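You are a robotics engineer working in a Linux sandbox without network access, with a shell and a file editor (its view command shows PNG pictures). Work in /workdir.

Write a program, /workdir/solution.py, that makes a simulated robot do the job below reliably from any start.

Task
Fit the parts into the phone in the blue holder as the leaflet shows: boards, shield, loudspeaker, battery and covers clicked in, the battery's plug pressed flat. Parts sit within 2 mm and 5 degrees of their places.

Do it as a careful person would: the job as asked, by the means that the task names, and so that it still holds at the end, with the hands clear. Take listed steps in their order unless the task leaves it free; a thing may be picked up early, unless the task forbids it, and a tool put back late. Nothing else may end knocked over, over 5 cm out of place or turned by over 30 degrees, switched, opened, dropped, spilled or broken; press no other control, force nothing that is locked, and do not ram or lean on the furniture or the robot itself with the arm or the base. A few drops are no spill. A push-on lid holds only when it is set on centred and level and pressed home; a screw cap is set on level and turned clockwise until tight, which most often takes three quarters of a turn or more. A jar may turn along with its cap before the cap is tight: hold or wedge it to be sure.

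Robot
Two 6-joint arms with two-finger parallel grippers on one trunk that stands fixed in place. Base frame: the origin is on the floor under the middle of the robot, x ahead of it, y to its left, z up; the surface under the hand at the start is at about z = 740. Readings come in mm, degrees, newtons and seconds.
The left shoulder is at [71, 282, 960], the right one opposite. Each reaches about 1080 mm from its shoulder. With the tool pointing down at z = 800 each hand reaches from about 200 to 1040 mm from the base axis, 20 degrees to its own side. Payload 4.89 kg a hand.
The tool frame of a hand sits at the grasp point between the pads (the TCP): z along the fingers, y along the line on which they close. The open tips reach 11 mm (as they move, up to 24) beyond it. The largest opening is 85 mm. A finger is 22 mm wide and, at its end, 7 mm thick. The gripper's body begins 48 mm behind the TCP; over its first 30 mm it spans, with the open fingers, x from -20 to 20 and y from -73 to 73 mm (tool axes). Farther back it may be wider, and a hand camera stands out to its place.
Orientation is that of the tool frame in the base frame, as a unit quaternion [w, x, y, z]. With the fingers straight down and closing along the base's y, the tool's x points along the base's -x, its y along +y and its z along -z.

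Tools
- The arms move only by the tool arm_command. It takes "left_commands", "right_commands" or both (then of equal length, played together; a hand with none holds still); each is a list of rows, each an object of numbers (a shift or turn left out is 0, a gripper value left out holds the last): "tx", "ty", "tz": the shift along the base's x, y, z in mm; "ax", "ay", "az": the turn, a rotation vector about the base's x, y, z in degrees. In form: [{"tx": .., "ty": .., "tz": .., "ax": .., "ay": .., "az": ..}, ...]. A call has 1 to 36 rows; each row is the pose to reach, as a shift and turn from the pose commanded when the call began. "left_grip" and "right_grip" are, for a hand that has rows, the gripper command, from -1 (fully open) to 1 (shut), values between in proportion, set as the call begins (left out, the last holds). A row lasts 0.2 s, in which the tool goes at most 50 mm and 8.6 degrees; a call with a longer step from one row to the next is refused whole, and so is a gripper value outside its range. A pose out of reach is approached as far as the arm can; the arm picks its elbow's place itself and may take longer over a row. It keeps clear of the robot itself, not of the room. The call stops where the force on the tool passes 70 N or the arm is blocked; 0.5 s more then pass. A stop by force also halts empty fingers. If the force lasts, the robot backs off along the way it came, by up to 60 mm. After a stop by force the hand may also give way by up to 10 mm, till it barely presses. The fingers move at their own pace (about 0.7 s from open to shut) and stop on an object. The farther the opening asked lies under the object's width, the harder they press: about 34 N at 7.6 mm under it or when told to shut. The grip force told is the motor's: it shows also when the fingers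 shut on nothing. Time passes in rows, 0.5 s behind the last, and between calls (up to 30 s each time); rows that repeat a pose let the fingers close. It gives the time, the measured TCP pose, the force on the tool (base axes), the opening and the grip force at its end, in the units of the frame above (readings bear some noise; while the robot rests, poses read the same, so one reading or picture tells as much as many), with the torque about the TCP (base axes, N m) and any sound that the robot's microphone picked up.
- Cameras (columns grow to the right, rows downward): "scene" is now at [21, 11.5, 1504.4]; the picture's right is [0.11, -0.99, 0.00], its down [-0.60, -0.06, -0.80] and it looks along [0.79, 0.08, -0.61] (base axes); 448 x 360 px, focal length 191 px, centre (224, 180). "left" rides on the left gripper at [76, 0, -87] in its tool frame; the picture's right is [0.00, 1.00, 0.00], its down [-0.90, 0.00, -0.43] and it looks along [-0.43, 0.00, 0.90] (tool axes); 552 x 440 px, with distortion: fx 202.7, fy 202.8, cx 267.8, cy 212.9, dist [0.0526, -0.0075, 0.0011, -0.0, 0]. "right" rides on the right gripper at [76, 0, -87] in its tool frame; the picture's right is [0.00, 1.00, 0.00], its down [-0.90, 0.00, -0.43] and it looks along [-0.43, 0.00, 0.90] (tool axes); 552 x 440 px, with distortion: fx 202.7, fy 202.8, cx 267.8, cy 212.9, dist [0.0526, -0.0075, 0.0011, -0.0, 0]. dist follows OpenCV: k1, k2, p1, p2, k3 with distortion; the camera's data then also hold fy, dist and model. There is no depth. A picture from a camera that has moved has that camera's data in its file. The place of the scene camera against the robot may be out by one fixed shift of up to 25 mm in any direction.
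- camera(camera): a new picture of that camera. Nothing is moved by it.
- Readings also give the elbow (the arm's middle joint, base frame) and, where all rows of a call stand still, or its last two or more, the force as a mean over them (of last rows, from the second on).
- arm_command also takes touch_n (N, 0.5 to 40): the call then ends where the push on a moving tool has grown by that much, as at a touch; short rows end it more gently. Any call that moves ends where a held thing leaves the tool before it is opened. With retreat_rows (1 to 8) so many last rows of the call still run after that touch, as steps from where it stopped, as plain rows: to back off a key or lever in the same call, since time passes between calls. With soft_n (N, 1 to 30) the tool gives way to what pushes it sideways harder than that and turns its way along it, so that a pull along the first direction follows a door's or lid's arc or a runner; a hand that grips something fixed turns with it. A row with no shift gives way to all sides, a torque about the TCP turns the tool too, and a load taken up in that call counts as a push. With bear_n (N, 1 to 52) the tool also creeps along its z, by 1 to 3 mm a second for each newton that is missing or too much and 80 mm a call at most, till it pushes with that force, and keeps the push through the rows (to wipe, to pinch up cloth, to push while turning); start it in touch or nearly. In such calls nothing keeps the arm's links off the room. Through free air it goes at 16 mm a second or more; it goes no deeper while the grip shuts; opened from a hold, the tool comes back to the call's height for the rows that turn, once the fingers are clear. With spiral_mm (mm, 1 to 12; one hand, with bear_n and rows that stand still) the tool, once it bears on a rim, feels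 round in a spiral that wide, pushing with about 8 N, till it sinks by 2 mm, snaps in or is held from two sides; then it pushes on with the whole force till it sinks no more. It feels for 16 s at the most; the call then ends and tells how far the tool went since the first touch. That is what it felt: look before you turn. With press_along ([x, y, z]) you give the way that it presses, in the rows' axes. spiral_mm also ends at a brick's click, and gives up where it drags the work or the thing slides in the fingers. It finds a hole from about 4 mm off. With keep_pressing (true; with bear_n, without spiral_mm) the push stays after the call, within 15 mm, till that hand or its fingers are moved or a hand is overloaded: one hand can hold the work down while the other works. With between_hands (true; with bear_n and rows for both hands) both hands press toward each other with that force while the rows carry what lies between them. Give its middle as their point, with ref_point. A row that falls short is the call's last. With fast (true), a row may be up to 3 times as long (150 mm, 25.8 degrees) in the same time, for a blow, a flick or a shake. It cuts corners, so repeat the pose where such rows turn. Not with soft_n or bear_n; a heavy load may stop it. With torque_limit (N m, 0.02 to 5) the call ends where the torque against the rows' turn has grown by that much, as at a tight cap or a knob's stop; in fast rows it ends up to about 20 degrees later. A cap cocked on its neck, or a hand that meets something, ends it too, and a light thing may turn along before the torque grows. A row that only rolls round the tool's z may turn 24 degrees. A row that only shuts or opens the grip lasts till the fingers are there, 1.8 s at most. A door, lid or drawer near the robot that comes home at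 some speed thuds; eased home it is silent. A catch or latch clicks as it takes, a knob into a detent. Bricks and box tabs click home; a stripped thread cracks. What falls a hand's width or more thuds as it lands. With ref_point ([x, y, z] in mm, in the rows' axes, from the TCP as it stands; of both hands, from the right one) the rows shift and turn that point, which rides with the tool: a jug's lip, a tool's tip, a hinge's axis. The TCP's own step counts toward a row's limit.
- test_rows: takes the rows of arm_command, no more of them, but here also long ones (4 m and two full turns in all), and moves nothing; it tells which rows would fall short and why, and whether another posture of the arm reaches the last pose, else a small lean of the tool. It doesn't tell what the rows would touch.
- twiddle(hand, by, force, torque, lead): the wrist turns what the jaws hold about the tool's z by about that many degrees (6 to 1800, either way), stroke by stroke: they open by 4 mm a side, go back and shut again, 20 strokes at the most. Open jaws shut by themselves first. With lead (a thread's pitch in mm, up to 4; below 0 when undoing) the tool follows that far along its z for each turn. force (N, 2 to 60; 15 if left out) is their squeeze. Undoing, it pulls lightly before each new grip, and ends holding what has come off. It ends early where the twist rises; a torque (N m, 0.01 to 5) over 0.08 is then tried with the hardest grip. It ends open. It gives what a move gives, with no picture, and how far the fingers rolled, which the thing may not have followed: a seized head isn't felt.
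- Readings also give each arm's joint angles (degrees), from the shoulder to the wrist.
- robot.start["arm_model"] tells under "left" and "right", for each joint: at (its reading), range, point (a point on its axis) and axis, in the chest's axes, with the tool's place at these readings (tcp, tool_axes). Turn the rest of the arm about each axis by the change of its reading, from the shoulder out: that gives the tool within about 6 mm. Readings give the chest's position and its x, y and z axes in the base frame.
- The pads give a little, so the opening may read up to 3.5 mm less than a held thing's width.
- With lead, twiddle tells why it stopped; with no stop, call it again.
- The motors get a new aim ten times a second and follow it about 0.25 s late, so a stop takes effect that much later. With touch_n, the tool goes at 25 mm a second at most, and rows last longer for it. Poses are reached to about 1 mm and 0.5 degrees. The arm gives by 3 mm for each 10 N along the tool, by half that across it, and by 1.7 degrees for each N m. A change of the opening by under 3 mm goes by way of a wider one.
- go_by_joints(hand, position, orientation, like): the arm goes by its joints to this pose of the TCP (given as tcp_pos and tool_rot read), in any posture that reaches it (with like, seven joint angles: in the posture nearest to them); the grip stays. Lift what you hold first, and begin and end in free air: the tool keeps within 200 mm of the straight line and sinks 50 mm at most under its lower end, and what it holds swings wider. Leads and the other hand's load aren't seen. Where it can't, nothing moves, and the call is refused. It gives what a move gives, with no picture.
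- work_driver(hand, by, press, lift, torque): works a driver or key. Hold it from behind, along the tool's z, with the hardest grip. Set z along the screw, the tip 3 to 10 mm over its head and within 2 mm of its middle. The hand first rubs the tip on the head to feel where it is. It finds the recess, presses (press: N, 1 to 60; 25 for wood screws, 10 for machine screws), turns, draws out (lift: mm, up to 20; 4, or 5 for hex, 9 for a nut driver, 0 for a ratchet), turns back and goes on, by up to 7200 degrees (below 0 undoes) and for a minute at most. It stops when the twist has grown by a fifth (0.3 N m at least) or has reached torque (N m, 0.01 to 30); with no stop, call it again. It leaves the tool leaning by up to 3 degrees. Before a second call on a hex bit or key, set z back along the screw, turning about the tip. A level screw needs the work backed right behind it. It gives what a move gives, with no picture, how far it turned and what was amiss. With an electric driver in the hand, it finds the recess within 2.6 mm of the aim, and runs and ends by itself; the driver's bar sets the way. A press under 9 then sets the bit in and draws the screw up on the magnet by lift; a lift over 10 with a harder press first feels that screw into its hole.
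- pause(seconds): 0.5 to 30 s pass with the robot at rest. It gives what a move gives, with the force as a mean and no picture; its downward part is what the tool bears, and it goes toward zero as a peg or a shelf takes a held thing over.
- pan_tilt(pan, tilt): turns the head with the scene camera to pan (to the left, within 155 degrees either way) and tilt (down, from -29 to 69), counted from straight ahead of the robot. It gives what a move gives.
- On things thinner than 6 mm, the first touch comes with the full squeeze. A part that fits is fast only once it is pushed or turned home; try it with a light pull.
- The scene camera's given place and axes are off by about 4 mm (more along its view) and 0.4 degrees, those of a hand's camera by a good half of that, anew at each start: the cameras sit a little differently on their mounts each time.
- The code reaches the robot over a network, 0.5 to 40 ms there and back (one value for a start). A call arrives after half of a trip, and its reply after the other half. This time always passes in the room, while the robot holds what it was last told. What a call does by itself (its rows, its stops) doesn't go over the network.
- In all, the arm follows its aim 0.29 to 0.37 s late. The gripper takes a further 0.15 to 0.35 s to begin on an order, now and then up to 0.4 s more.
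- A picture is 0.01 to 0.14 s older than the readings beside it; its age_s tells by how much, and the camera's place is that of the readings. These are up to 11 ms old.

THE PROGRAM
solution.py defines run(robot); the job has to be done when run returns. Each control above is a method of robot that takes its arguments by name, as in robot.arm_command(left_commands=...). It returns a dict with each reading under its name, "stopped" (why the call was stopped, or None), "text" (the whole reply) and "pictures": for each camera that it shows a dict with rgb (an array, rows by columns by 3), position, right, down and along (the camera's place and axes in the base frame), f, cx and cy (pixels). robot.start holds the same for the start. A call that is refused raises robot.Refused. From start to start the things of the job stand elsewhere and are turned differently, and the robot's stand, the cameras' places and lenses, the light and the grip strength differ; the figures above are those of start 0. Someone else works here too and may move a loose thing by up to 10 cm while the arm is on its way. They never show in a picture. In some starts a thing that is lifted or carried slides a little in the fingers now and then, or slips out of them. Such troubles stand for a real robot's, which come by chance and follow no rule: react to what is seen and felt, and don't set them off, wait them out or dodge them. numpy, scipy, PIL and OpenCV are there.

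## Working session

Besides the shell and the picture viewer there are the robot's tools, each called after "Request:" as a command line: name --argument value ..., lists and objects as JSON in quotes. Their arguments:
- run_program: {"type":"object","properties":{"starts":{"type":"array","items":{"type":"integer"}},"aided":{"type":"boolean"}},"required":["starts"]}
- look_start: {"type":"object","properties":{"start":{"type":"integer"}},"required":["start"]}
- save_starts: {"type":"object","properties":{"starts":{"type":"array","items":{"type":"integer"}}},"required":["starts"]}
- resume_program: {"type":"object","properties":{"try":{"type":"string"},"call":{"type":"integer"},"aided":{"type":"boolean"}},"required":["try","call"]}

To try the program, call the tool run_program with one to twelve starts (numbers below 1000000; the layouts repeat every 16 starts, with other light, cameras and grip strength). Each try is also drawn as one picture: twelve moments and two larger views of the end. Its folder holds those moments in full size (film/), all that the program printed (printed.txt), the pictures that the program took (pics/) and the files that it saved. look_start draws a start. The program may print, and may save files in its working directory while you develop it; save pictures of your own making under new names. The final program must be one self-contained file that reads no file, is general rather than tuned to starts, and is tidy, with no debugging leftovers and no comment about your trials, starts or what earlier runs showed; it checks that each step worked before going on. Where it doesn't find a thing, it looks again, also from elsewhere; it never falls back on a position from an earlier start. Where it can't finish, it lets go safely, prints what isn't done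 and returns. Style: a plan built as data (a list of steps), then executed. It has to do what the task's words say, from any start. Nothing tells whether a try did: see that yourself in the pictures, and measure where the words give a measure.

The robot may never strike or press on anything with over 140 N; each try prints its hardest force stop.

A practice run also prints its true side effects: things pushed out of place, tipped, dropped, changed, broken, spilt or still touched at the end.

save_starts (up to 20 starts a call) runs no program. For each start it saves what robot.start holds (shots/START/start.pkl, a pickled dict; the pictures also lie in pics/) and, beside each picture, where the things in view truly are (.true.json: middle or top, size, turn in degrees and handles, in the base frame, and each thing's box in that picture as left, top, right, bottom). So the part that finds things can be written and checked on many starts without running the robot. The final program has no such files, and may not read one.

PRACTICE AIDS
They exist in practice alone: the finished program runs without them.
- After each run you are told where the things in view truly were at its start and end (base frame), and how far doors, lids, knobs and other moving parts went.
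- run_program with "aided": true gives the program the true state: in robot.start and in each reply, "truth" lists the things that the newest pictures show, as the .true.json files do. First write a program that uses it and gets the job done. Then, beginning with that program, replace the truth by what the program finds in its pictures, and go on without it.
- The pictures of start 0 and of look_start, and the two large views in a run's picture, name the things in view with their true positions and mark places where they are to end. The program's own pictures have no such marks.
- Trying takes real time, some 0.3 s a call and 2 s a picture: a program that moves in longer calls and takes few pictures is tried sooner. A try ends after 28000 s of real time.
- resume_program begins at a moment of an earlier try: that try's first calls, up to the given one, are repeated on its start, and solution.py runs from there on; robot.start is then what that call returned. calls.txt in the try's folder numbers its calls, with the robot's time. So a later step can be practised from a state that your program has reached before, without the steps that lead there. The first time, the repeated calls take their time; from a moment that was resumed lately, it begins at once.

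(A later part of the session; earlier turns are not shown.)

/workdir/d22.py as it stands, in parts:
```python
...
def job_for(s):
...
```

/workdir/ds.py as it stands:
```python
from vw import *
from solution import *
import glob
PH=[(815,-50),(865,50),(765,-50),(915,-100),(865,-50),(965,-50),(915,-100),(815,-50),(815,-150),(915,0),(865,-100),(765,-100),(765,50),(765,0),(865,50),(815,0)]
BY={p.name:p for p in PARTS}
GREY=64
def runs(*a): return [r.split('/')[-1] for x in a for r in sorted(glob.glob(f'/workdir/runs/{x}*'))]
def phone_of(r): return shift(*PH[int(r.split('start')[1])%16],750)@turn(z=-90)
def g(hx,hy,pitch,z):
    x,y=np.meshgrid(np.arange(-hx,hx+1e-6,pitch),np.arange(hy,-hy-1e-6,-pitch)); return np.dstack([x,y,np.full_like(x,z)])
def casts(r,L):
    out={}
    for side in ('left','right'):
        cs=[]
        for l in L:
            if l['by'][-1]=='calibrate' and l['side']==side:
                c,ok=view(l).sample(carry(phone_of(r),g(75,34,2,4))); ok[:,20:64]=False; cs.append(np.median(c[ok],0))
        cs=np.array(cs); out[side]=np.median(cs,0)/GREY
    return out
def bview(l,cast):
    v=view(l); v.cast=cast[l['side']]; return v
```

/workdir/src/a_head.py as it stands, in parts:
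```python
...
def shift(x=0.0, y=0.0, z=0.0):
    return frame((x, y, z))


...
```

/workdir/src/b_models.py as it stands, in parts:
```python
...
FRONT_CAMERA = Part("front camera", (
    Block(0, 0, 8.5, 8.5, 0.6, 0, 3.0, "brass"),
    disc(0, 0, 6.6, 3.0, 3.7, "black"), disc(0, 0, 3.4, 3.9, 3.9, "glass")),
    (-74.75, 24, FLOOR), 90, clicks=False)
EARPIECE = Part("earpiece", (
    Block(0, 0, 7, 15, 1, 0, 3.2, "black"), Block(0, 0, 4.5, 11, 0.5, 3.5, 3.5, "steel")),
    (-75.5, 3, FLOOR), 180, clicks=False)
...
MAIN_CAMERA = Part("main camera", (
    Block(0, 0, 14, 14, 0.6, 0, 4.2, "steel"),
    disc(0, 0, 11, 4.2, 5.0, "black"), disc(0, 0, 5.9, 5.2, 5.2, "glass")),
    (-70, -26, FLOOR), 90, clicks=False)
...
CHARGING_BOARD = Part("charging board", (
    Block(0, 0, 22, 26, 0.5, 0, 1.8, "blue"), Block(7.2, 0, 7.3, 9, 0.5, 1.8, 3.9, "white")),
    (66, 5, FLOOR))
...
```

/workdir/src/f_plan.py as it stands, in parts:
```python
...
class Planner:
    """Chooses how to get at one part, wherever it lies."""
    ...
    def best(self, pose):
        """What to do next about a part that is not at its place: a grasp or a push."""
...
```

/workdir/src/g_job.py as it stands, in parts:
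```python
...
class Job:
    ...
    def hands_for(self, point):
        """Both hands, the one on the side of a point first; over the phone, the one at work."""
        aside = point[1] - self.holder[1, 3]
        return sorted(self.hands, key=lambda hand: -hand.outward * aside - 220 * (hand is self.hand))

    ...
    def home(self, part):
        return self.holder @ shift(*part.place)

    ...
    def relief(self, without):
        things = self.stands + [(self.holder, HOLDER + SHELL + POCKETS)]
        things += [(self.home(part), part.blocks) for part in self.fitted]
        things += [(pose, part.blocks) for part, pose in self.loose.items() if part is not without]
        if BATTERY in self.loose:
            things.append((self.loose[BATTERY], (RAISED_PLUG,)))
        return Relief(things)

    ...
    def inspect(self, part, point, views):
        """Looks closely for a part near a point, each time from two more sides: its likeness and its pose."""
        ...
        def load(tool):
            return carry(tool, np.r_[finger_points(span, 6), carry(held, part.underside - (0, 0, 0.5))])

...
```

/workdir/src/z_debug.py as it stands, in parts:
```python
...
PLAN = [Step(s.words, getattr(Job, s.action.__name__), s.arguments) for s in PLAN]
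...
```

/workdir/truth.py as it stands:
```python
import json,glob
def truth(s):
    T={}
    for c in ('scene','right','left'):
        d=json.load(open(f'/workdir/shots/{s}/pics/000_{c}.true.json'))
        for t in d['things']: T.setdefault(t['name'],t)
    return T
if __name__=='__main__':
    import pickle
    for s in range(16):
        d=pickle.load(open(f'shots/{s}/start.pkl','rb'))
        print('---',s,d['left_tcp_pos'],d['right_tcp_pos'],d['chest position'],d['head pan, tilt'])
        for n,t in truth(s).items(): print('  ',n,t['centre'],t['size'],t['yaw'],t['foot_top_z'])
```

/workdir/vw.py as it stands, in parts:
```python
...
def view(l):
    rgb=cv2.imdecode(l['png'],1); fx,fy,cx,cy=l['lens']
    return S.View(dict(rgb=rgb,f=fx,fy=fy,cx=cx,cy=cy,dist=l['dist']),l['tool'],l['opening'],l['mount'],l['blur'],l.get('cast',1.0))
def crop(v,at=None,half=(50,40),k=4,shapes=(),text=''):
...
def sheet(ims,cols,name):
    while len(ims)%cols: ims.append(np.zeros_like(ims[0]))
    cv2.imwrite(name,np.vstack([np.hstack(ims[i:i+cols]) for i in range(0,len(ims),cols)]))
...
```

```bash
cd /workdir && export OMP_NUM_THREADS=1 OPENBLAS_NUM_THREADS=1 && cat > d23.py <<'E'
from d22 import *
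cases=[('017_start34',(83,85),FRONT_CAMERA),('017_start33',(136,138),EARPIECE),('017_start35',(191,193),MAIN_CAMERA),('017_start40',(391,393),CHARGING_BOARD)]
ims=[]
for r,ns,p in cases:
    L=load(r); ls=[l for l in L if l['n'] in ns]; vs=[view(l) for l in ls]
    s=int(r.split('start')[1]); j=job_for(s)
    for st in PLAN[4:]:
        if st.arguments and st.arguments[0] is p: break
        if st.arguments: j.fitted.append(st.arguments[0]); del j.loose[st.arguments[0]]
    j.hand=j.hands[ls[0]['side']=='right']
    it=iter(vs); j.hand.look_from=lambda *a: next(it); j.use=lambda h:h
    S.TRUTH.update(ls[-1]['truth']); t0=time.time()
    score,pose=j.inspect(p,j.home(p)[:3,3],[]); print(round(time.time()-t0,1))
    pl=Planner(p,j.hands_for(pose[:3,3]),j.relief(p),j.home(p),j.holder@shift(0,-130,-10),[])
    for k in range(3):
        t0=time.time(); g=pl.best(pose); pl.tried.append(g.tool); print('   ',round(time.time()-t0,1))
    ims+=[crop(v,pose[:3,3],half=(40,32),k=5,shapes=[(p.blocks,pose,(0,255,0))]) for v in vs]
sheet(ims,4,'pics/v.png')
E
python3 d23.py
```

```text
[0] SEE front camera -0.04 v2 off [-0.3 -1.5  2.3  4.9  0. ] T[786, 25, 757] -90 tilt 35 [753, 761]
1.1
[0] PUSH front camera left lean 6 head -90 cost -1.5 grounded True way [6. 0. 0.]
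    0.1
[0] PUSH front camera left lean 12 head 90 cost -1.4 grounded True way [6. 0. 0.]
    0.0
[0] PUSH front camera left lean 18 head -90 cost -1.3 grounded True way [6. 0. 0.]
    0.0
[0] SEE earpiece 0.41 v2 off [ 0.2  4.8  2.1 -2.4 16.5] T[873, 126, 757] -92 tilt 15 [753, 761]
1.8
[0] PUSH earpiece left lean 0 head 0 cost -5.8 grounded True way [-7.5  0.   0. ]
    0.1
[0] PUSH earpiece left lean 0 head 90 cost -5.8 grounded True way [-7.5  0.   0. ]
    0.1
[0] PUSH earpiece left lean 0 head -90 cost -5.8 grounded True way [-7.5  0.   0. ]
    0.0
[0] SEE main camera 0.56 v2 off [-0.3  6.2  1.8  0.9 16.8] T[894, -30, 758] -90 tilt 20 [753, 763]
0.8
[0] PUSH main camera left lean 18 head 0 cost -6.1 grounded False way [-9.  0.  0.]
    0.1
[0] PUSH main camera left lean 30 head 0 cost -5.9 grounded False way [-9.  0.  0.]
    0.0
[0] PUSH main camera left lean 42 head 0 cost -5.8 grounded False way [-9.  0.  0.]
    0.0
[0] SEE charging board 0.45 v2 off [ 0.2 -4.4  2.5 -1.3  0. ] T[816, -216, 757] -90 tilt 7 [753, 761]
2.5
[0] PUSH charging board right lean 0 head -90 cost -4.0 grounded True way [9. 0. 0.]
    0.1
[0] PUSH charging board right lean 0 head 90 cost -4.0 grounded True way [9. 0. 0.]
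    0.1
[0] PUSH charging board right lean 12 head -90 cost -3.8 grounded True way [9. 0. 0.]
    0.1
```

View /workdir/pics/v.png

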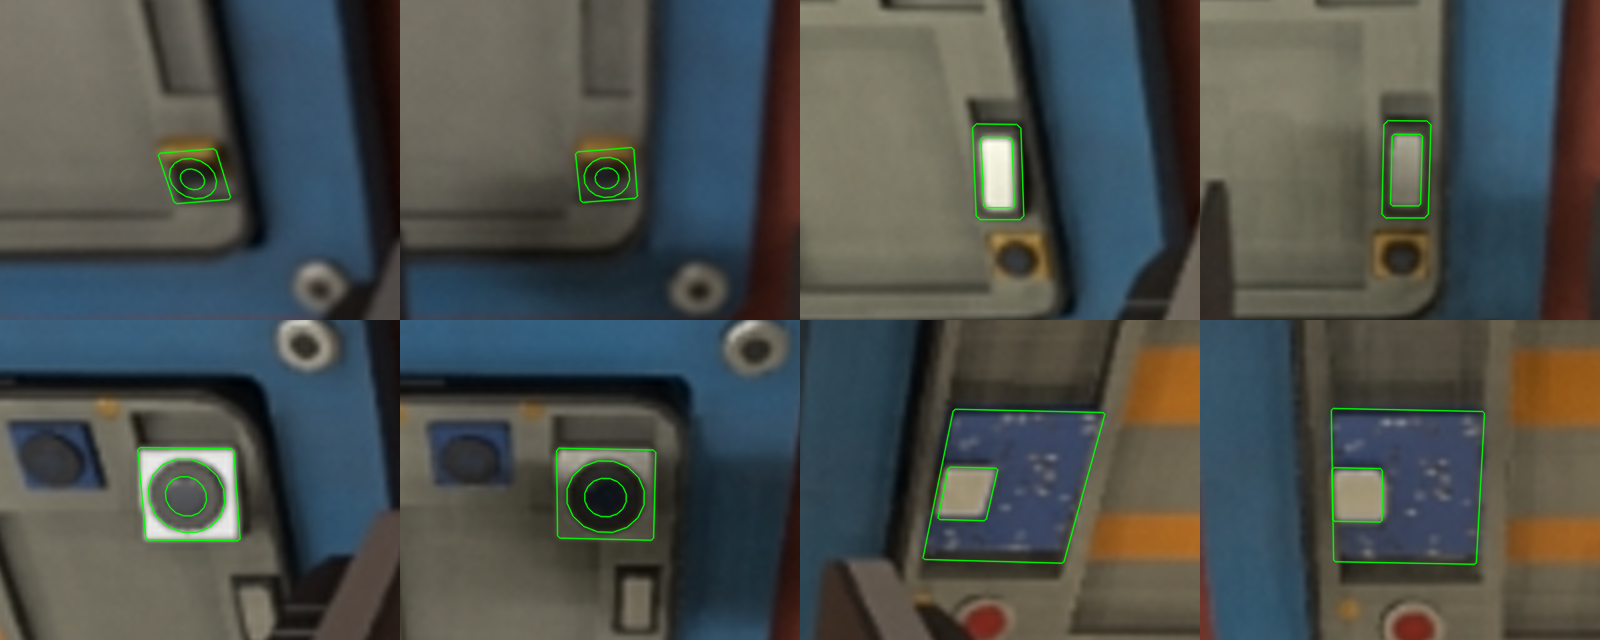

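Request:
run_program --starts '[33,34,35,37,40,41,42,44]' --aided true

```text
start 33: the program ran to its end; ended at 724 s after 499 calls; force stops 0; side effects: none; picture: runs/018_start33/film.png
truly, at the start (base frame, mm): main camera middle [735.0, 256.0, 755.0], turned -79.0 degrees; wide camera middle [789.0, 324.0, 755.0], turned -93.0 degrees; front camera middle [741.0, 198.0, 754.0], turned -81.0 degrees; earpiece middle [729.0, 318.0, 754.0], turned -90.0 degrees; vibration motor middle [871.0, 219.0, 754.0], turned -85.0 degrees; main board middle [795.0, 266.0, 754.0], turned -82.0 degrees; copper shield can middle [801.0, 204.0, 752.0], turned -89.0 degrees; charging board middle [822.0, -160.0, 754.0], turned -92.0 degrees; loudspeaker box middle [828.0, -106.0, 754.0], turned -103.0 degrees; yellow-edged phone battery middle [724.0, -131.0, 754.0], turned -95.0 degrees; main board cover middle [864.0, 299.0, 752.0], turned -88.0 degrees; white antenna cover middle [815.0, -218.0, 752.0], turned -93.0 degrees; battery parts board middle [777.0, -155.0, 746.0], turned -97.0 degrees; empty phone frame middle [865.0, 50.0, 754.0], turned -90.0 degrees; knurled ring nut middle [720.0, 465.0, 747.0], turned -90.0 degrees; steel heater tube middle [795.0, 455.0, 789.0], turned -90.0 degrees
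truly, at the end (base frame, mm): main camera middle [839.0, 120.0, 756.0], turned -90.0 degrees; wide camera middle [839.0, 101.0, 756.0], turned -90.0 degrees; charging board middle [870.0, -16.0, 755.0], turned -90.0 degrees; loudspeaker box middle [843.0, -16.0, 756.0], turned -90.0 degrees; yellow-edged phone battery middle [865.0, 41.0, 755.0], turned -90.0 degrees; main board cover middle [873.0, 107.0, 757.0], turned -90.0 degrees; white antenna cover middle [877.0, -16.0, 757.0], turned -91.0 degrees; knurled ring nut middle [720.0, 465.0, 747.0], turned -90.0 degrees; steel heater tube middle [795.0, 455.0, 789.0], turned -90.0 degrees; new heater middle [855.0, 455.0, 782.0], turned -90.0 degrees; heater stand middle [855.0, 455.0, 753.0], turned -90.0 degrees; small parts board middle [807.0, 263.0, 746.0], turned -85.0 degrees; purple cloth middle [885.0, -528.0, 761.0], its own corners [[811.0, -482.0, 747.0], [876.0, -546.0, 740.0], [842.0, -577.0, 758.0], [911.0, -437.0, 742.0]], 24% lying open; burnt heater middle [915.0, 455.0, 782.0], turned -90.0 degrees; battery parts board middle [777.0, -155.0, 746.0], turned -97.0 degrees
truly, parts that move: battery ribbon plug turns from 0 (shut) to 70 (open) degrees: 45 at the start, -2 to 45 on the way, -2 at the end

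start 34: the program ran to its end; ended at 847 s after 579 calls; force stops 0; side effects: none; picture: runs/018_start34/film.png
truly, at the start (base frame, mm): main camera middle [669.0, 146.0, 755.0], turned -58.0 degrees; wide camera middle [695.0, 229.0, 755.0], turned -72.0 degrees; front camera middle [695.0, 95.0, 754.0], turned -60.0 degrees; earpiece middle [641.0, 202.0, 754.0], turned -69.0 degrees; main board middle [721.0, 177.0, 754.0], turned -61.0 degrees; copper shield can middle [748.0, 121.0, 752.0], turned -68.0 degrees; charging board middle [825.0, -257.0, 754.0], turned -73.0 degrees; loudspeaker box middle [814.0, -204.0, 754.0], turned -84.0 degrees; yellow-edged phone battery middle [724.0, -261.0, 754.0], turned -76.0 degrees; main board cover middle [774.0, 232.0, 752.0], turned -67.0 degrees; white antenna cover middle [838.0, -314.0, 752.0], turned -74.0 degrees; steel heater tube middle [695.0, 355.0, 789.0], turned -90.0 degrees; knurled ring nut middle [620.0, 365.0, 747.0], turned -90.0 degrees; new heater middle [755.0, 355.0, 782.0], turned -90.0 degrees; small parts board middle [733.0, 179.0, 746.0], turned -64.0 degrees; heater stand middle [755.0, 355.0, 753.0], turned -90.0 degrees
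truly, at the end (base frame, mm): main camera middle [739.0, 20.0, 756.0], turned -90.0 degrees; wide camera middle [739.0, 0.0, 756.0], turned -90.0 degrees; charging board middle [770.0, -117.0, 755.0], turned -90.0 degrees; loudspeaker box middle [743.0, -117.0, 756.0], turned -91.0 degrees; yellow-edged phone battery middle [765.0, -60.0, 755.0], turned -90.0 degrees; main board cover middle [773.0, 6.0, 757.0], turned -90.0 degrees; white antenna cover middle [777.0, -117.0, 757.0], turned -89.0 degrees; steel heater tube middle [695.0, 355.0, 789.0], turned -90.0 degrees; knurled ring nut middle [620.0, 365.0, 747.0], turned -90.0 degrees; new heater middle [755.0, 355.0, 782.0], turned -90.0 degrees; heater stand middle [755.0, 355.0, 753.0], turned -90.0 degrees; burnt heater middle [815.0, 355.0, 782.0], turned -90.0 degrees; purple cloth middle [785.0, -628.0, 761.0], its own corners [[711.0, -582.0, 747.0], [776.0, -646.0, 740.0], [742.0, -677.0, 758.0], [811.0, -537.0, 742.0]], 24% lying open; battery parts board middle [781.0, -267.0, 746.0], turned -78.0 degrees; small parts board middle [733.0, 179.0, 746.0], turned -64.0 degrees; red scrap tray middle [765.0, 675.0, 754.0], turned -87.0 degrees
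truly, parts that move: battery ribbon plug turns from 0 (shut) to 70 (open) degrees: 45 at the start, -2 to 45 on the way, -2 at the end

start 35: the program ran to its end; ended at 748 s after 474 calls; force stops 0; side effects: none; picture: runs/018_start35/film.png
truly, at the start (base frame, mm): main camera middle [753.0, 134.0, 755.0], turned -83.0 degrees; wide camera middle [812.0, 198.0, 755.0], turned -97.0 degrees; earpiece middle [752.0, 196.0, 754.0], turned -94.0 degrees; main board middle [813.0, 140.0, 754.0], turned -86.0 degrees; copper shield can middle [815.0, 78.0, 752.0], turned -93.0 degrees; charging board middle [971.0, -359.0, 754.0], turned -85.0 degrees; loudspeaker box middle [971.0, -304.0, 754.0], turned -96.0 degrees; yellow-edged phone battery middle [871.0, -340.0, 754.0], turned -88.0 degrees; main board cover middle [885.0, 167.0, 752.0], turned -92.0 degrees; white antenna cover middle [970.0, -417.0, 752.0], turned -86.0 degrees; knurled ring nut middle [770.0, 315.0, 747.0], turned -90.0 degrees; steel heater tube middle [845.0, 305.0, 789.0], turned -90.0 degrees; new heater middle [905.0, 305.0, 782.0], turned -90.0 degrees
truly, at the end (base frame, mm): main camera middle [889.0, -30.0, 756.0], turned -90.0 degrees; wide camera middle [889.0, -49.0, 756.0], turned -89.0 degrees; charging board middle [920.0, -166.0, 755.0], turned -90.0 degrees; loudspeaker box middle [893.0, -166.0, 756.0], turned -90.0 degrees; yellow-edged phone battery middle [915.0, -109.0, 755.0], turned -90.0 degrees; main board cover middle [923.0, -43.0, 757.0], turned -90.0 degrees; white antenna cover middle [927.0, -166.0, 757.0], turned -90.0 degrees; knurled ring nut middle [770.0, 315.0, 747.0], turned -90.0 degrees; steel heater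 tube middle [845.0, 305.0, 789.0], turned -90.0 degrees; new heater middle [905.0, 305.0, 782.0], turned -90.0 degrees
truly, parts that move: battery ribbon plug turns from 0 (shut) to 70 (open) degrees: 45 at the start, -2 to 45 on the way, -2 at the end

start 37: the program ran to its end; ended at 698 s after 440 calls; force stops 0; side effects: none; picture: runs/018_start37/film.png
truly, at the start (base frame, mm): main camera middle [798.0, 200.0, 755.0], turned -84.0 degrees; wide camera middle [858.0, 262.0, 755.0], turned -98.0 degrees; front camera middle [798.0, 142.0, 754.0], turned -86.0 degrees; earpiece middle [798.0, 262.0, 754.0], turned -95.0 degrees; main board middle [858.0, 204.0, 754.0], turned -87.0 degrees; copper shield can middle [858.0, 142.0, 752.0], turned -94.0 degrees; charging board middle [975.0, -271.0, 754.0], turned -64.0 degrees; loudspeaker box middle [955.0, -220.0, 754.0], turned -75.0 degrees; yellow-edged phone battery middle [875.0, -291.0, 754.0], turned -67.0 degrees; main board cover middle [930.0, 229.0, 752.0], turned -93.0 degrees; white antenna cover middle [996.0, -326.0, 752.0], turned -65.0 degrees; knurled ring nut middle [820.0, 365.0, 747.0], turned -90.0 degrees; steel heater tube middle [895.0, 355.0, 789.0], turned -90.0 degrees; new heater middle [955.0, 355.0, 782.0], turned -90.0 degrees; battery parts board middle [933.0, -288.0, 746.0], turned -69.0 degrees; small parts board middle [870.0, 200.0, 746.0], turned -90.0 degrees
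truly, at the end (base frame, mm): main camera middle [939.0, 20.0, 756.0], turned -90.0 degrees; wide camera middle [939.0, 1.0, 756.0], turned -90.0 degrees; main board middle [972.0, 3.0, 755.0], turned -90.0 degrees; charging board middle [970.0, -116.0, 755.0], turned -90.0 degrees; loudspeaker box middle [943.0, -116.0, 756.0], turned -90.0 degrees; yellow-edged phone battery middle [965.0, -59.0, 755.0], turned -90.0 degrees; main board cover middle [973.0, 7.0, 757.0], turned -90.0 degrees; white antenna cover middle [977.0, -116.0, 757.0], turned -90.0 degrees; knurled ring nut middle [820.0, 365.0, 747.0], turned -90.0 degrees; steel heater tube middle [895.0, 355.0, 789.0], turned -90.0 degrees
truly, parts that move: battery ribbon plug turns from 0 (shut) to 70 (open) degrees: 45 at the start, -2 to 45 on the way, -2 at the end

start 40: the program ran to its end; ended at 671 s after 451 calls; force stops 0; side effects: none; picture: runs/018_start40/film.png
truly, at the start (base frame, mm): main camera middle [654.0, 57.0, 755.0], turned -75.0 degrees; wide camera middle [704.0, 128.0, 755.0], turned -89.0 degrees; front camera middle [662.0, 0.0, 754.0], turned -77.0 degrees; earpiece middle [645.0, 119.0, 754.0], turned -86.0 degrees; vibration motor middle [792.0, 27.0, 754.0], turned -81.0 degrees; main board middle [713.0, 70.0, 754.0], turned -78.0 degrees; copper shield can middle [722.0, 9.0, 752.0], turned -85.0 degrees; charging board middle [786.0, -392.0, 754.0], turned -92.0 degrees; loudspeaker box middle [793.0, -338.0, 754.0], turned -103.0 degrees; yellow-edged phone battery middle [689.0, -362.0, 754.0], turned -95.0 degrees; main board cover middle [780.0, 107.0, 752.0], turned -84.0 degrees; white antenna cover middle [779.0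, -450.0, 752.0], turned -93.0 degrees; steel heater tube middle [745.0, 255.0, 789.0], turned -90.0 degrees; knurled ring nut middle [670.0, 265.0, 747.0], turned -90.0 degrees; new heater middle [805.0, 255.0, 782.0], turned -90.0 degrees; heater stand middle [805.0, 255.0, 753.0], turned -90.0 degrees
truly, at the end (base frame, mm): main camera middle [788.0, -81.0, 756.0], turned -90.0 degrees; wide camera middle [788.0, -100.0, 756.0], turned -90.0 degrees; charging board middle [820.0, -216.0, 755.0], turned -90.0 degrees; loudspeaker box middle [793.0, -216.0, 756.0], turned -90.0 degrees; yellow-edged phone battery middle [815.0, -159.0, 755.0], turned -90.0 degrees; main board cover middle [823.0, -93.0, 757.0], turned -90.0 degrees; white antenna cover middle [827.0, -216.0, 757.0], turned -90.0 degrees; battery parts board middle [741.0, -387.0, 746.0], turned -97.0 degrees; knurled ring nut middle [670.0, 265.0, 747.0], turned -90.0 degrees; steel heater tube middle [745.0, 255.0, 789.0], turned -90.0 degrees; red scrap tray middle [815.0, 575.0, 754.0], turned -87.0 degrees; heater stand middle [805.0, 255.0, 753.0], turned -90.0 degrees
truly, parts that move: battery ribbon plug turns from 0 (shut) to 70 (open) degrees: 45 at the start, -2 to 45 on the way, -1.8 at the end

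start 41: the program ran to its end; ended at 717 s after 477 calls; force stops 0; side effects: none; picture: runs/018_start41/film.png
truly, at the start (base frame, mm): main camera middle [786.0, 235.0, 755.0], turned -74.0 degrees; wide camera middle [835.0, 306.0, 755.0], turned -88.0 degrees; earpiece middle [776.0, 296.0, 754.0], turned -85.0 degrees; main board middle [845.0, 249.0, 754.0], turned -77.0 degrees; copper shield can middle [856.0, 188.0, 752.0], turned -84.0 degrees; charging board middle [924.0, -224.0, 754.0], turned -72.0 degrees; loudspeaker box middle [911.0, -171.0, 754.0], turned -83.0 degrees; yellow-edged phone battery middle [823.0, -230.0, 754.0], turned -75.0 degrees; main board cover middle [911.0, 287.0, 752.0], turned -83.0 degrees; white antenna cover middle [938.0, -281.0, 752.0], turned -73.0 degrees; steel heater tube middle [845.0, 405.0, 789.0], turned -90.0 degrees; knurled ring nut middle [770.0, 415.0, 747.0], turned -90.0 degrees; small parts board middle [857.0, 247.0, 746.0], turned -80.0 degrees; new heater middle [905.0, 405.0, 782.0], turned -90.0 degrees; heater stand middle [905.0, 405.0, 753.0], turned -90.0 degrees; burnt heater middle [965.0, 405.0, 782.0], turned -90.0 degrees
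truly, at the end (base frame, mm): main camera middle [889.0, 70.0, 756.0], turned -90.0 degrees; wide camera middle [889.0, 51.0, 756.0], turned -90.0 degrees; charging board middle [920.0, -66.0, 755.0], turned -90.0 degrees; loudspeaker box middle [893.0, -66.0, 756.0], turned -90.0 degrees; yellow-edged phone battery middle [915.0, -9.0, 755.0], turned -90.0 degrees; main board cover middle [923.0, 57.0, 757.0], turned -90.0 degrees; white antenna cover middle [927.0, -66.0, 757.0], turned -90.0 degrees; steel heater tube middle [845.0, 405.0, 789.0], turned -90.0 degrees; heater stand middle [905.0, 405.0, 753.0], turned -90.0 degrees; small parts board middle [857.0, 247.0, 746.0], turned -80.0 degrees
truly, parts that move: battery ribbon plug turns from 0 (shut) to 70 (open) degrees: 45 at the start, -2 to 45 on the way, -0.4 at the end

start 42: the program ran to its end; ended at 720 s after 476 calls; force stops 0; side effects: none; picture: runs/018_start42/film.png
truly, at the start (base frame, mm): main camera middle [769.0, 143.0, 755.0], turned -86.0 degrees; wide camera middle [831.0, 203.0, 755.0], turned -100.0 degrees; front camera middle [768.0, 85.0, 754.0], turned -88.0 degrees; earpiece middle [771.0, 205.0, 754.0], turned -97.0 degrees; main board middle [829.0, 145.0, 754.0], turned -89.0 degrees; copper shield can middle [828.0, 83.0, 752.0], turned -96.0 degrees; charging board middle [861.0, -338.0, 754.0], turned -74.0 degrees; loudspeaker box middle [850.0, -284.0, 754.0], turned -85.0 degrees; yellow-edged phone battery middle [759.0, -339.0, 754.0], turned -77.0 degrees; main board cover middle [902.0, 169.0, 752.0], turned -95.0 degrees; white antenna cover middle [872.0, -395.0, 752.0], turned -75.0 degrees; steel heater tube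 middle [795.0, 305.0, 789.0], turned -90.0 degrees; battery parts board middle [816.0, -347.0, 746.0], turned -79.0 degrees; knurled ring nut middle [720.0, 315.0, 747.0], turned -90.0 degrees; new heater middle [855.0, 305.0, 782.0], turned -90.0 degrees; small parts board middle [841.0, 141.0, 746.0], turned -92.0 degrees
truly, at the end (base frame, mm): main camera middle [839.0, -31.0, 756.0], turned -90.0 degrees; wide camera middle [839.0, -49.0, 756.0], turned -90.0 degrees; charging board middle [870.0, -167.0, 755.0], turned -90.0 degrees; loudspeaker box middle [843.0, -167.0, 756.0], turned -90.0 degrees; yellow-edged phone battery middle [865.0, -110.0, 755.0], turned -90.0 degrees; main board cover middle [873.0, -44.0, 757.0], turned -90.0 degrees; white antenna cover middle [877.0, -167.0, 757.0], turned -90.0 degrees; knurled ring nut middle [720.0, 315.0, 747.0], turned -90.0 degrees; steel heater tube middle [795.0, 305.0, 789.0], turned -90.0 degrees; battery parts board middle [816.0, -347.0, 746.0], turned -79.0 degrees; new heater middle [855.0, 305.0, 782.0], turned -90.0 degrees; heater stand middle [855.0, 305.0, 753.0], turned -90.0 degrees; red scrap tray middle [865.0, 625.0, 754.0], turned -87.0 degrees; burnt heater middle [915.0, 305.0, 782.0], turned -90.0 degrees
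truly, parts that move: battery ribbon plug turns from 0 (shut) to 70 (open) degrees: 45 at the start, -2 to 45 on the way, -2 at the end

start 44: the program ran to its end; ended at 697 s after 456 calls; force stops 0; side effects: none; picture: runs/018_start44/film.png
truly, at the start (base frame, mm): main camera middle [674.0, 314.0, 755.0], turned -102.0 degrees; wide camera middle [750.0, 355.0, 755.0], turned -116.0 degrees; front camera middle [657.0, 259.0, 754.0], turned -104.0 degrees; earpiece middle [693.0, 373.0, 754.0], turned -113.0 degrees; vibration motor middle [785.0, 226.0, 754.0], turned -108.0 degrees; main board middle [733.0, 300.0, 754.0], turned -105.0 degrees; copper shield can middle [714.0, 240.0, 752.0], turned -112.0 degrees; charging board middle [790.0, -182.0, 754.0], turned -68.0 degrees; loudspeaker box middle [773.0, -129.0, 754.0], turned -79.0 degrees; yellow-edged phone battery middle [689.0, -195.0, 754.0], turned -71.0 degrees; main board cover middle [809.0, 303.0, 752.0], turned -111.0 degrees; white antenna cover middle [807.0, -237.0, 752.0], turned -69.0 degrees; empty phone frame middle [765.0, 50.0, 754.0], turned -90.0 degrees; battery parts board middle [747.0, -195.0, 746.0], turned -73.0 degrees; steel heater tube middle [695.0, 455.0, 789.0], turned -90.0 degrees; knurled ring nut middle [620.0, 465.0, 747.0], turned -90.0 degrees
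truly, at the end (base frame, mm): main camera middle [739.0, 120.0, 756.0], turned -90.0 degrees; wide camera middle [739.0, 101.0, 756.0], turned -91.0 degrees; charging board middle [770.0, -16.0, 755.0], turned -90.0 degrees; loudspeaker box middle [743.0, -16.0, 756.0], turned -90.0 degrees; yellow-edged phone battery middle [765.0, 41.0, 755.0], turned -90.0 degrees; main board cover middle [773.0, 107.0, 757.0], turned -90.0 degrees; white antenna cover middle [777.0, -16.0, 757.0], turned -90.0 degrees; steel heater tube middle [695.0, 455.0, 789.0], turned -90.0 degrees; knurled ring nut middle [620.0, 465.0, 747.0], turned -90.0 degrees; heater stand middle [755.0, 455.0, 753.0], turned -90.0 degrees; purple cloth middle [785.0, -528.0, 761.0], its own corners [[711.0, -482.0, 747.0], [776.0, -546.0, 740.0], [742.0, -577.0, 758.0], [811.0, -437.0, 742.0]], 24% lying open; small parts board middle [743.0, 292.0, 746.0], turned -108.0 degrees; battery parts board middle [747.0, -195.0, 746.0], turned -73.0 degrees
truly, parts that move: battery ribbon plug turns from 0 (shut) to 70 (open) degrees: 45 at the start, -2 to 45 on the way, -1.2 at the end
```

```bash
cd /workdir; for r in runs/018_*; do echo "== $r: $(grep -c 'PRESS.*True' $r/printed.txt) ok, SEE $(grep -c SEE $r/printed.txt), $(grep -a '^real' $r/printed.txt)"; grep -a -E "PUSH|spare|Looking again|Could not|PRESS.*False|All parts|Trace|v4" $r/printed.txt | cut -c1-190; done; grep -a -v '^$' runs/018_start34/printed.txt | cut -c1-170 | head -150
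```

```text
== runs/018_start33: 12 ok, SEE 24, real 921 cpu 39
All parts are fitted and the plug is flat.
== runs/018_start34: 12 ok, SEE 31, real 1000 cpu 38
The copper shield can: stopped in row 4 (left hand): the held thing left the tool. Looking again.
The copper shield can: the fingers did not close on it. Looking again.
The copper shield can: the fingers did not close on it. Looking again.
The copper shield can: the fingers did not close on it. Looking again.
The copper shield can: the fingers did not close on it. Looking again.
The copper shield can: stopped in row 4 (left hand): the held thing left the tool. Looking again.
[318] SEE copper shield  0.46 v4 [749.1 121.5 752. ] -66.3 tilt 0 T[749, 122, 752] -66 tilt 0 [751, 753]
All parts are fitted and the plug is flat.
== runs/018_start35: 12 ok, SEE 26, real 887 cpu 58
The yellow-edged phone battery: stopped in row 9 (right hand): the held thing left the tool. Looking again.
The yellow-edged phone battery: stopped in row 5 (right hand): the held thing left the tool. Looking again.
All parts are fitted and the plug is flat.
== runs/018_start37: 12 ok, SEE 24, real 824 cpu 44
All parts are fitted and the plug is flat.
== runs/018_start40: 12 ok, SEE 24, real 840 cpu 34
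All parts are fitted and the plug is flat.
== runs/018_start41: 12 ok, SEE 24, real 860 cpu 40
All parts are fitted and the plug is flat.
== runs/018_start42: 12 ok, SEE 25, real 875 cpu 45
The yellow-edged phone battery: the fingers did not close on it. Looking again.
All parts are fitted and the plug is flat.
== runs/018_start44: 12 ok, SEE 24, real 853 cpu 38
All parts are fitted and the plug is flat.
[28] CALIB  left [765.  -50.2 750. ] -89.8 tilt 0 blur 1.15 cast [1.64 1.57 1.39]
[54] CALIB  right [765.  -50.2 750. ] -89.8 tilt 0 blur 1.06 cast [1.   1.08 0.97]
[54] PARTS  12 boards [('[733.2 178.4 745. ] 26.6 tilt 0', 199, 180), ('[ 781.1 -266.6  745. ] 12.2 tilt 0', 200, 180)] wrong []
[60] SEE front camera 0.20 v2 [694.5  94.4 752. ] -65.6 tilt 0 T[695, 95, 754] -60 tilt 0 [752, 756]
[60] GRASP front camera left lean 0 head 24 cost 0.1 grounded False span 8.5 home
[68] HELD front camera [-0.1 -0.   0. ] w 8.5 F 5.6 T[694, 94, 766] -66 tilt 0 [764, 768]
[70] SUNK front camera 0.05 match 1.13
[80] SEE front camera 0.30 v2 off [-0.1  0.7  0.   2.8  0. ] T[789, 25, 755] -90 tilt 0 [753, 757]
[85] PRESS front camera True 
[90] SEE earpiece 0.46 v2 [641.  201.9 752. ] -69.3 tilt 0 T[641, 202, 754] -69 tilt 0 [752, 756]
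[90] GRASP earpiece left lean 0 head 21 cost 0.1 grounded False span 7 home
[101] HELD earpiece [ 0.06 -0.    0.  ] w 6.9 F 7.0 T[642, 202, 765] -69 tilt 0 [763, 767]
[103] SUNK earpiece 0.46 match 1.07
[116] SEE earpiece 0.47 v2 off [-0.3  0.3  0.  -0.   0. ] T[768, 26, 755] -90 tilt 0 [753, 757]
[124] PRESS earpiece True 
[129] SEE wide camera 0.37 v2 [694.5 228.7 752. ] -73.2 tilt 0 T[695, 229, 755] -72 tilt 0 [752, 757]
[129] GRASP wide camera left lean 0 head 17 cost 0.0 grounded False span 11 home
[137] HELD wide camera [ 0.08 -0.   -0.  ] w 11.1 F 6.6 T[695, 228, 766] -73 tilt 1 [763, 769]
[139] SUNK wide camera -0.71 match 1.32
[149] SEE wide camera 0.49 v2 off [-0.3 -0.2  0.  -0.3  0. ] T[739, 1, 756] -89 tilt 0 [753, 758]
[155] PRESS wide camera True 
[160] SEE main camera 0.35 v2 [668.4 146.3 752. ] -56.6 tilt 0 T[669, 146, 755] -58 tilt 0 [752, 757]
[160] GRASP main camera left lean 0 head 33 cost 0.2 grounded False span 14 home
[168] HELD main camera [-0.49  0.   -0.  ] w 13.8 F 9.6 T[669, 146, 766] -57 tilt 0 [763, 769]
[170] SUNK main camera -0.73 match 1.74
[182] SEE main camera 0.54 v2 off [ 0.5 -0.   0.   3.1  0. ] T[739, 19, 756] -90 tilt 0 [753, 759]
[187] PRESS main camera True 
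[192] SEE main board 0.55 v2 [720.8 176.9 752. ] -60.6 tilt 0 T[721, 177, 754] -61 tilt 0 [752, 755]
[192] GRASP main board left lean 0 head 29 cost 0.1 grounded False span 32 home
[203] HELD main board [ 0.01 -0.    0.  ] w 31.8 F 11.9 T[720, 176, 765] -60 tilt 0 [764, 767]
[205] SUNK main board 0.04 match 1.14
[221] SEE main board 0.55 v2 off [ 0.5 -0.   1.4 -0.   0. ] T[772, 2, 756] -90 tilt 0 [754, 758]
   # 225 ['heard: snap']
[227] PRESS main board True snap
[232] SEE copper shield  0.34 v2 [745.9 120.7 754.9] -69.9 tilt 0 T[748, 121, 752] -68 tilt 0 [751, 753]
[232] GRASP copper shield  left lean 0 head 20 cost 0.1 grounded False span 19.8 home
   # 238 ['stopped in row 4 (left hand): the held thing left the tool']
The copper shield can: stopped in row 4 (left hand): the held thing left the tool. Looking again.
[244] SEE copper shield  0.31 v2 [745.1 119.5 755.7] -68.9 tilt 0 T[748, 121, 752] -69 tilt 0 [751, 753]
[244] GRASP copper shield  left lean 10 head 21 cost 0.6 grounded False span 19.8 home
The copper shield can: the fingers did not close on it. Looking again.
[261] SEE copper shield  0.25 v2 [745.5 119.3 755.8] -65.9 tilt 0 T[749, 120, 752] -65 tilt 0 [751, 753]
[261] GRASP copper shield  left lean -8 head 24 cost 1.1 grounded False span 19.8 home
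The copper shield can: the fingers did not close on it. Looking again.
[273] SEE copper shield  0.27 v2 [745.9 119.5 755.5] -66.3 tilt 0 T[749, 120, 752] -65 tilt 0 [751, 753]
[273] GRASP copper shield  left lean 20 head 24 cost 1.1 grounded False span 19.8 home
The copper shield can: the fingers did not close on it. Looking again.
[286] SEE copper shield  0.29 v2 [746.  119.5 755.2] -65.8 tilt 0 T[749, 120, 752] -64 tilt 0 [751, 753]
[286] GRASP copper shield  left lean 0 head 24 cost 1.7 grounded False span 19.8 home
The copper shield can: the fingers did not close on it. Looking again.
[302] SEE copper shield  0.34 v2 [746.1 121.6 754.8] -66.0 tilt 0 T[749, 122, 752] -66 tilt 0 [751, 753]
[302] GRASP copper shield  left lean 0 head 24 cost 1.7 grounded False span 19.8 home
   # 308 ['stopped in row 4 (left hand): the held thing left the tool']
The copper shield can: stopped in row 4 (left hand): the held thing left the tool. Looking again.
[314] SEE copper shield  0.29 v2 [745.7 121.  756.3] -67.1 tilt 0 T[749, 122, 752] -66 tilt 0 [751, 753]
[318] SEE copper shield  0.46 v4 [749.1 121.5 752. ] -66.3 tilt 0 T[749, 122, 752] -66 tilt 0 [751, 753]
[318] GRASP copper shield  left lean 10 head 24 cost 1.4 grounded False span 19.8 home
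[325] HELD copper shield  [-0.86 -0.    0.15] w 20.2 F 12.3 T[749, 122, 764] -66 tilt 1 [763, 765]
[327] SUNK copper shield  0.09 match 1.33
[339] SEE copper shield  0.77 v2 off [ 0.1 -0.1  1.4  0.8  0. ] T[774, 7, 758] -90 tilt 0 [757, 759]
   # 342 ['heard: snap']
[344] PRESS copper shield  True snap
[349] SEE vibration moto 0.40 v2 [807.4 161.2 752. ] -90.0 tilt 0 T[809, 161, 754] -64 tilt 0 [752, 756]
[349] GRASP vibration moto left lean 0 head 0 cost 0.0 grounded False span 10 home
[361] HELD vibration moto [-1.49  0.    0.  ] w 9.9 F 4.8 T[809, 162, 766] -63 tilt 0 [764, 768]
[363] SUNK vibration moto 0.74 match 1.73
[386] SEE vibration moto 0.42 v2 off [-0.3  0.4  0.  -0.2  0. ] T[792, -116, 755] -54 tilt 0 [753, 757]
[391] PRESS vibration moto True 
[397] SEE charging board 0.46 v2 [ 825.2 -257.3  752. ] -73.2 tilt 0 T[825, -257, 754] -73 tilt 0 [752, 756]
[397] GRASP charging board right lean 0 head 17 cost 0.0 grounded False span 22 home
[407] HELD charging board [0.33 0.   0.  ] w 21.8 F 12.0 T[825, -258, 766] -73 tilt 0 [764, 768]
[409] SUNK charging board -0.14 match 0.65
[422] SEE charging board 0.50 v2 off [ 0.2 -0.3  1.4  0.2  0. ] T[770, -116, 757] -90 tilt 0 [754, 759]
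   # 426 ['heard: snap']
[427] PRESS charging board True snap
[432] SEE loudspeaker bo 0.64 v2 [ 813.6 -203.5  752. ] -83.7 tilt 0 T[814, -204, 754] -84 tilt 0 [752, 757]
[432] GRASP loudspeaker bo right lean 0 head 6 cost 0.0 grounded False span 22 home
[439] HELD loudspeaker bo [ 0.34 -0.    0.  ] w 22.1 F 9.4 T[815, -203, 767] -83 tilt 0 [764, 769]
[441] SUNK loudspeaker bo 0.23 match 1.25
[453] SEE loudspeaker bo 0.65 v2 off [ 0.3 -0.1  1.4 -1.   0. ] T[743, -116, 757] -91 tilt 0 [754, 759]
   # 460 ['heard: snap']
[462] PRESS loudspeaker bo True snap
[467] SEE white antenna  0.62 v2 [ 837.4 -314.1  752. ] -73.8 tilt 0 T[838, -314, 752] -74 tilt 0 [750, 753]
[467] GRASP white antenna  right lean 0 head 16 cost 0.0 grounded False span 24 home
[475] HELD white antenna  [-0.49  0.   -0.  ] w 23.6 F 11.8 T[837, -314, 764] -74 tilt 0 [762, 765]
[477] SUNK white antenna  0.03 match 1.42
[487] SEE white antenna  0.74 v2 off [0.  0.3 1.4 1.  0. ] T[778, -116, 759] -89 tilt 0 [757, 760]
   # 490 ['heard: snap']
[492] PRESS white antenna  True snap
[498] SEE yellow-edged p 0.53 v2 [ 723.7 -260.4  752. ] -75.3 tilt 0 T[724, -261, 754] -76 tilt 0 [752, 756]
[498] GRASP yellow-edged p right lean 0 head 15 cost 0.8 grounded False span 84 home
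[506] HELD yellow-edged p [0.94 0.   0.  ] w 84.1 F 24.5 T[724, -260, 765] -76 tilt 0 [763, 768]
[508] SUNK yellow-edged p 0.42 match 1.34
[528] SEE yellow-edged p 0.63 v2 off [ 0.2 -0.4  1.4 -0.1  0. ] T[765, -60, 757] -90 tilt 0 [754, 759]
   # 532 ['heard: snap']
[534] PRESS yellow-edged p True snap
   # 537 ['heard: thud']
[538] PLUG  
[544] SEE main board cov 0.60 v2 [773.5 232.2 752. ] -66.3 tilt 0 T[774, 232, 752] -67 tilt 0 [750, 753]
[544] GRASP main board cov left lean 0 head 24 cost 0.1 grounded False span 44.4 home
[559] HELD main board cov [0.39 0.   0.  ] w 44.1 F 9.9 T[774, 233, 764] -66 tilt 1 [762, 766]
[561] SUNK main board cov 0.04 match 1.05
[571] SEE main board cov 0.48 v2 off [ 0.5  0.3  1.4 -0.2  0. ] T[773, 6, 759] -90 tilt 0 [757, 760]
   # 575 ['heard: snap']
[577] PRESS main board cov True snap
All parts are fitted and the plug is flat.
real 1000 cpu 38
```

```bash
cd /workdir && for r in 35 42; do grep -a -n -E "yellow|#" runs/018_start$r/printed.txt | tail -n +5 | cut -c1-170; done; python3 vw.py 018_start34 230-232,312-318 4
```

```text
67:   # 352 ['heard: snap']
69:[360] SEE yellow-edged p 0.48 v2 [ 871.  -339.9  752. ] -87.3 tilt 0 T[871, -340, 754] -88 tilt 0 [752, 756]
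70:[360] GRASP yellow-edged p right lean 0 head 3 cost 0.8 grounded False span 84 home
71:[369] HELD yellow-edged p [0.89 0.   0.  ] w 84.5 F 37.7 T[871, -340, 766] -88 tilt 0 [763, 768]
72:   # 370 ['stopped in row 9 (right hand): the held thing left the tool']
73:The yellow-edged phone battery: stopped in row 9 (right hand): the held thing left the tool. Looking again.
74:[387] SEE yellow-edged p 0.28 v2 [ 835.6 -312.7  746.9] -90.9 tilt 14 T[834, -313, 750] -91 tilt 15 [740, 760]
75:[387] GRASP yellow-edged p right lean 14 head -1 cost 1.6 grounded True span 84 home
76:   # 397 ['stopped in row 5 (right hand): the held thing left the tool']
77:The yellow-edged phone battery: stopped in row 5 (right hand): the held thing left the tool. Looking again.
78:[404] SEE yellow-edged p 0.31 v2 [ 836.  -313.7  746.9] -90.3 tilt 13 T[835, -314, 750] -91 tilt 16 [740, 760]
79:[404] GRASP yellow-edged p right lean 19 head -0 cost 2.0 grounded True span 84 home
80:[412] HELD yellow-edged p [-0.39  0.    0.04] w 84.2 F 37.7 T[834, -313, 765] -91 tilt 15 [755, 775]
81:[414] SUNK yellow-edged p 0.06 match 1.22
82:[423] SEE yellow-edged p 0.64 v2 off [-0.7 -0.6  1.4  0.6  0. ] T[915, -109, 757] -90 tilt 0 [754, 759]
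83:   # 428 ['heard: snap']
84:[430] PRESS yellow-edged p True snap
85:   # 433 ['heard: thud']
92:   # 470 ['heard: snap']
67:   # 383 ['heard: snap']
69:[390] SEE yellow-edged p 0.43 v2 [ 760.2 -338.8  752. ] -76.6 tilt 0 T[759, -339, 754] -77 tilt 0 [752, 756]
70:[390] GRASP yellow-edged p right lean 0 head 13 cost 0.8 grounded False span 84 home
71:The yellow-edged phone battery: the fingers did not close on it. Looking again.
72:[404] SEE yellow-edged p 0.47 v2 [ 760.6 -339.   752. ] -79.3 tilt 0 T[761, -339, 754] -80 tilt 0 [752, 756]
73:[404] GRASP yellow-edged p right lean -12 head 11 cost 1.5 grounded False span 84 home
74:[414] HELD yellow-edged p [-1.29  0.   -0.28] w 84.1 F 26.3 T[761, -339, 765] -80 tilt 0 [763, 768]
75:[416] SUNK yellow-edged p 0.04 match 1.36
76:[427] SEE yellow-edged p 0.61 v2 off [ 0.2  0.1  1.4 -0.1  0. ] T[865, -110, 757] -90 tilt 0 [754, 759]
77:   # 431 ['heard: snap']
78:[433] PRESS yellow-edged p True snap
79:   # 436 ['heard: thud']
86:   # 472 ['heard: snap']
```

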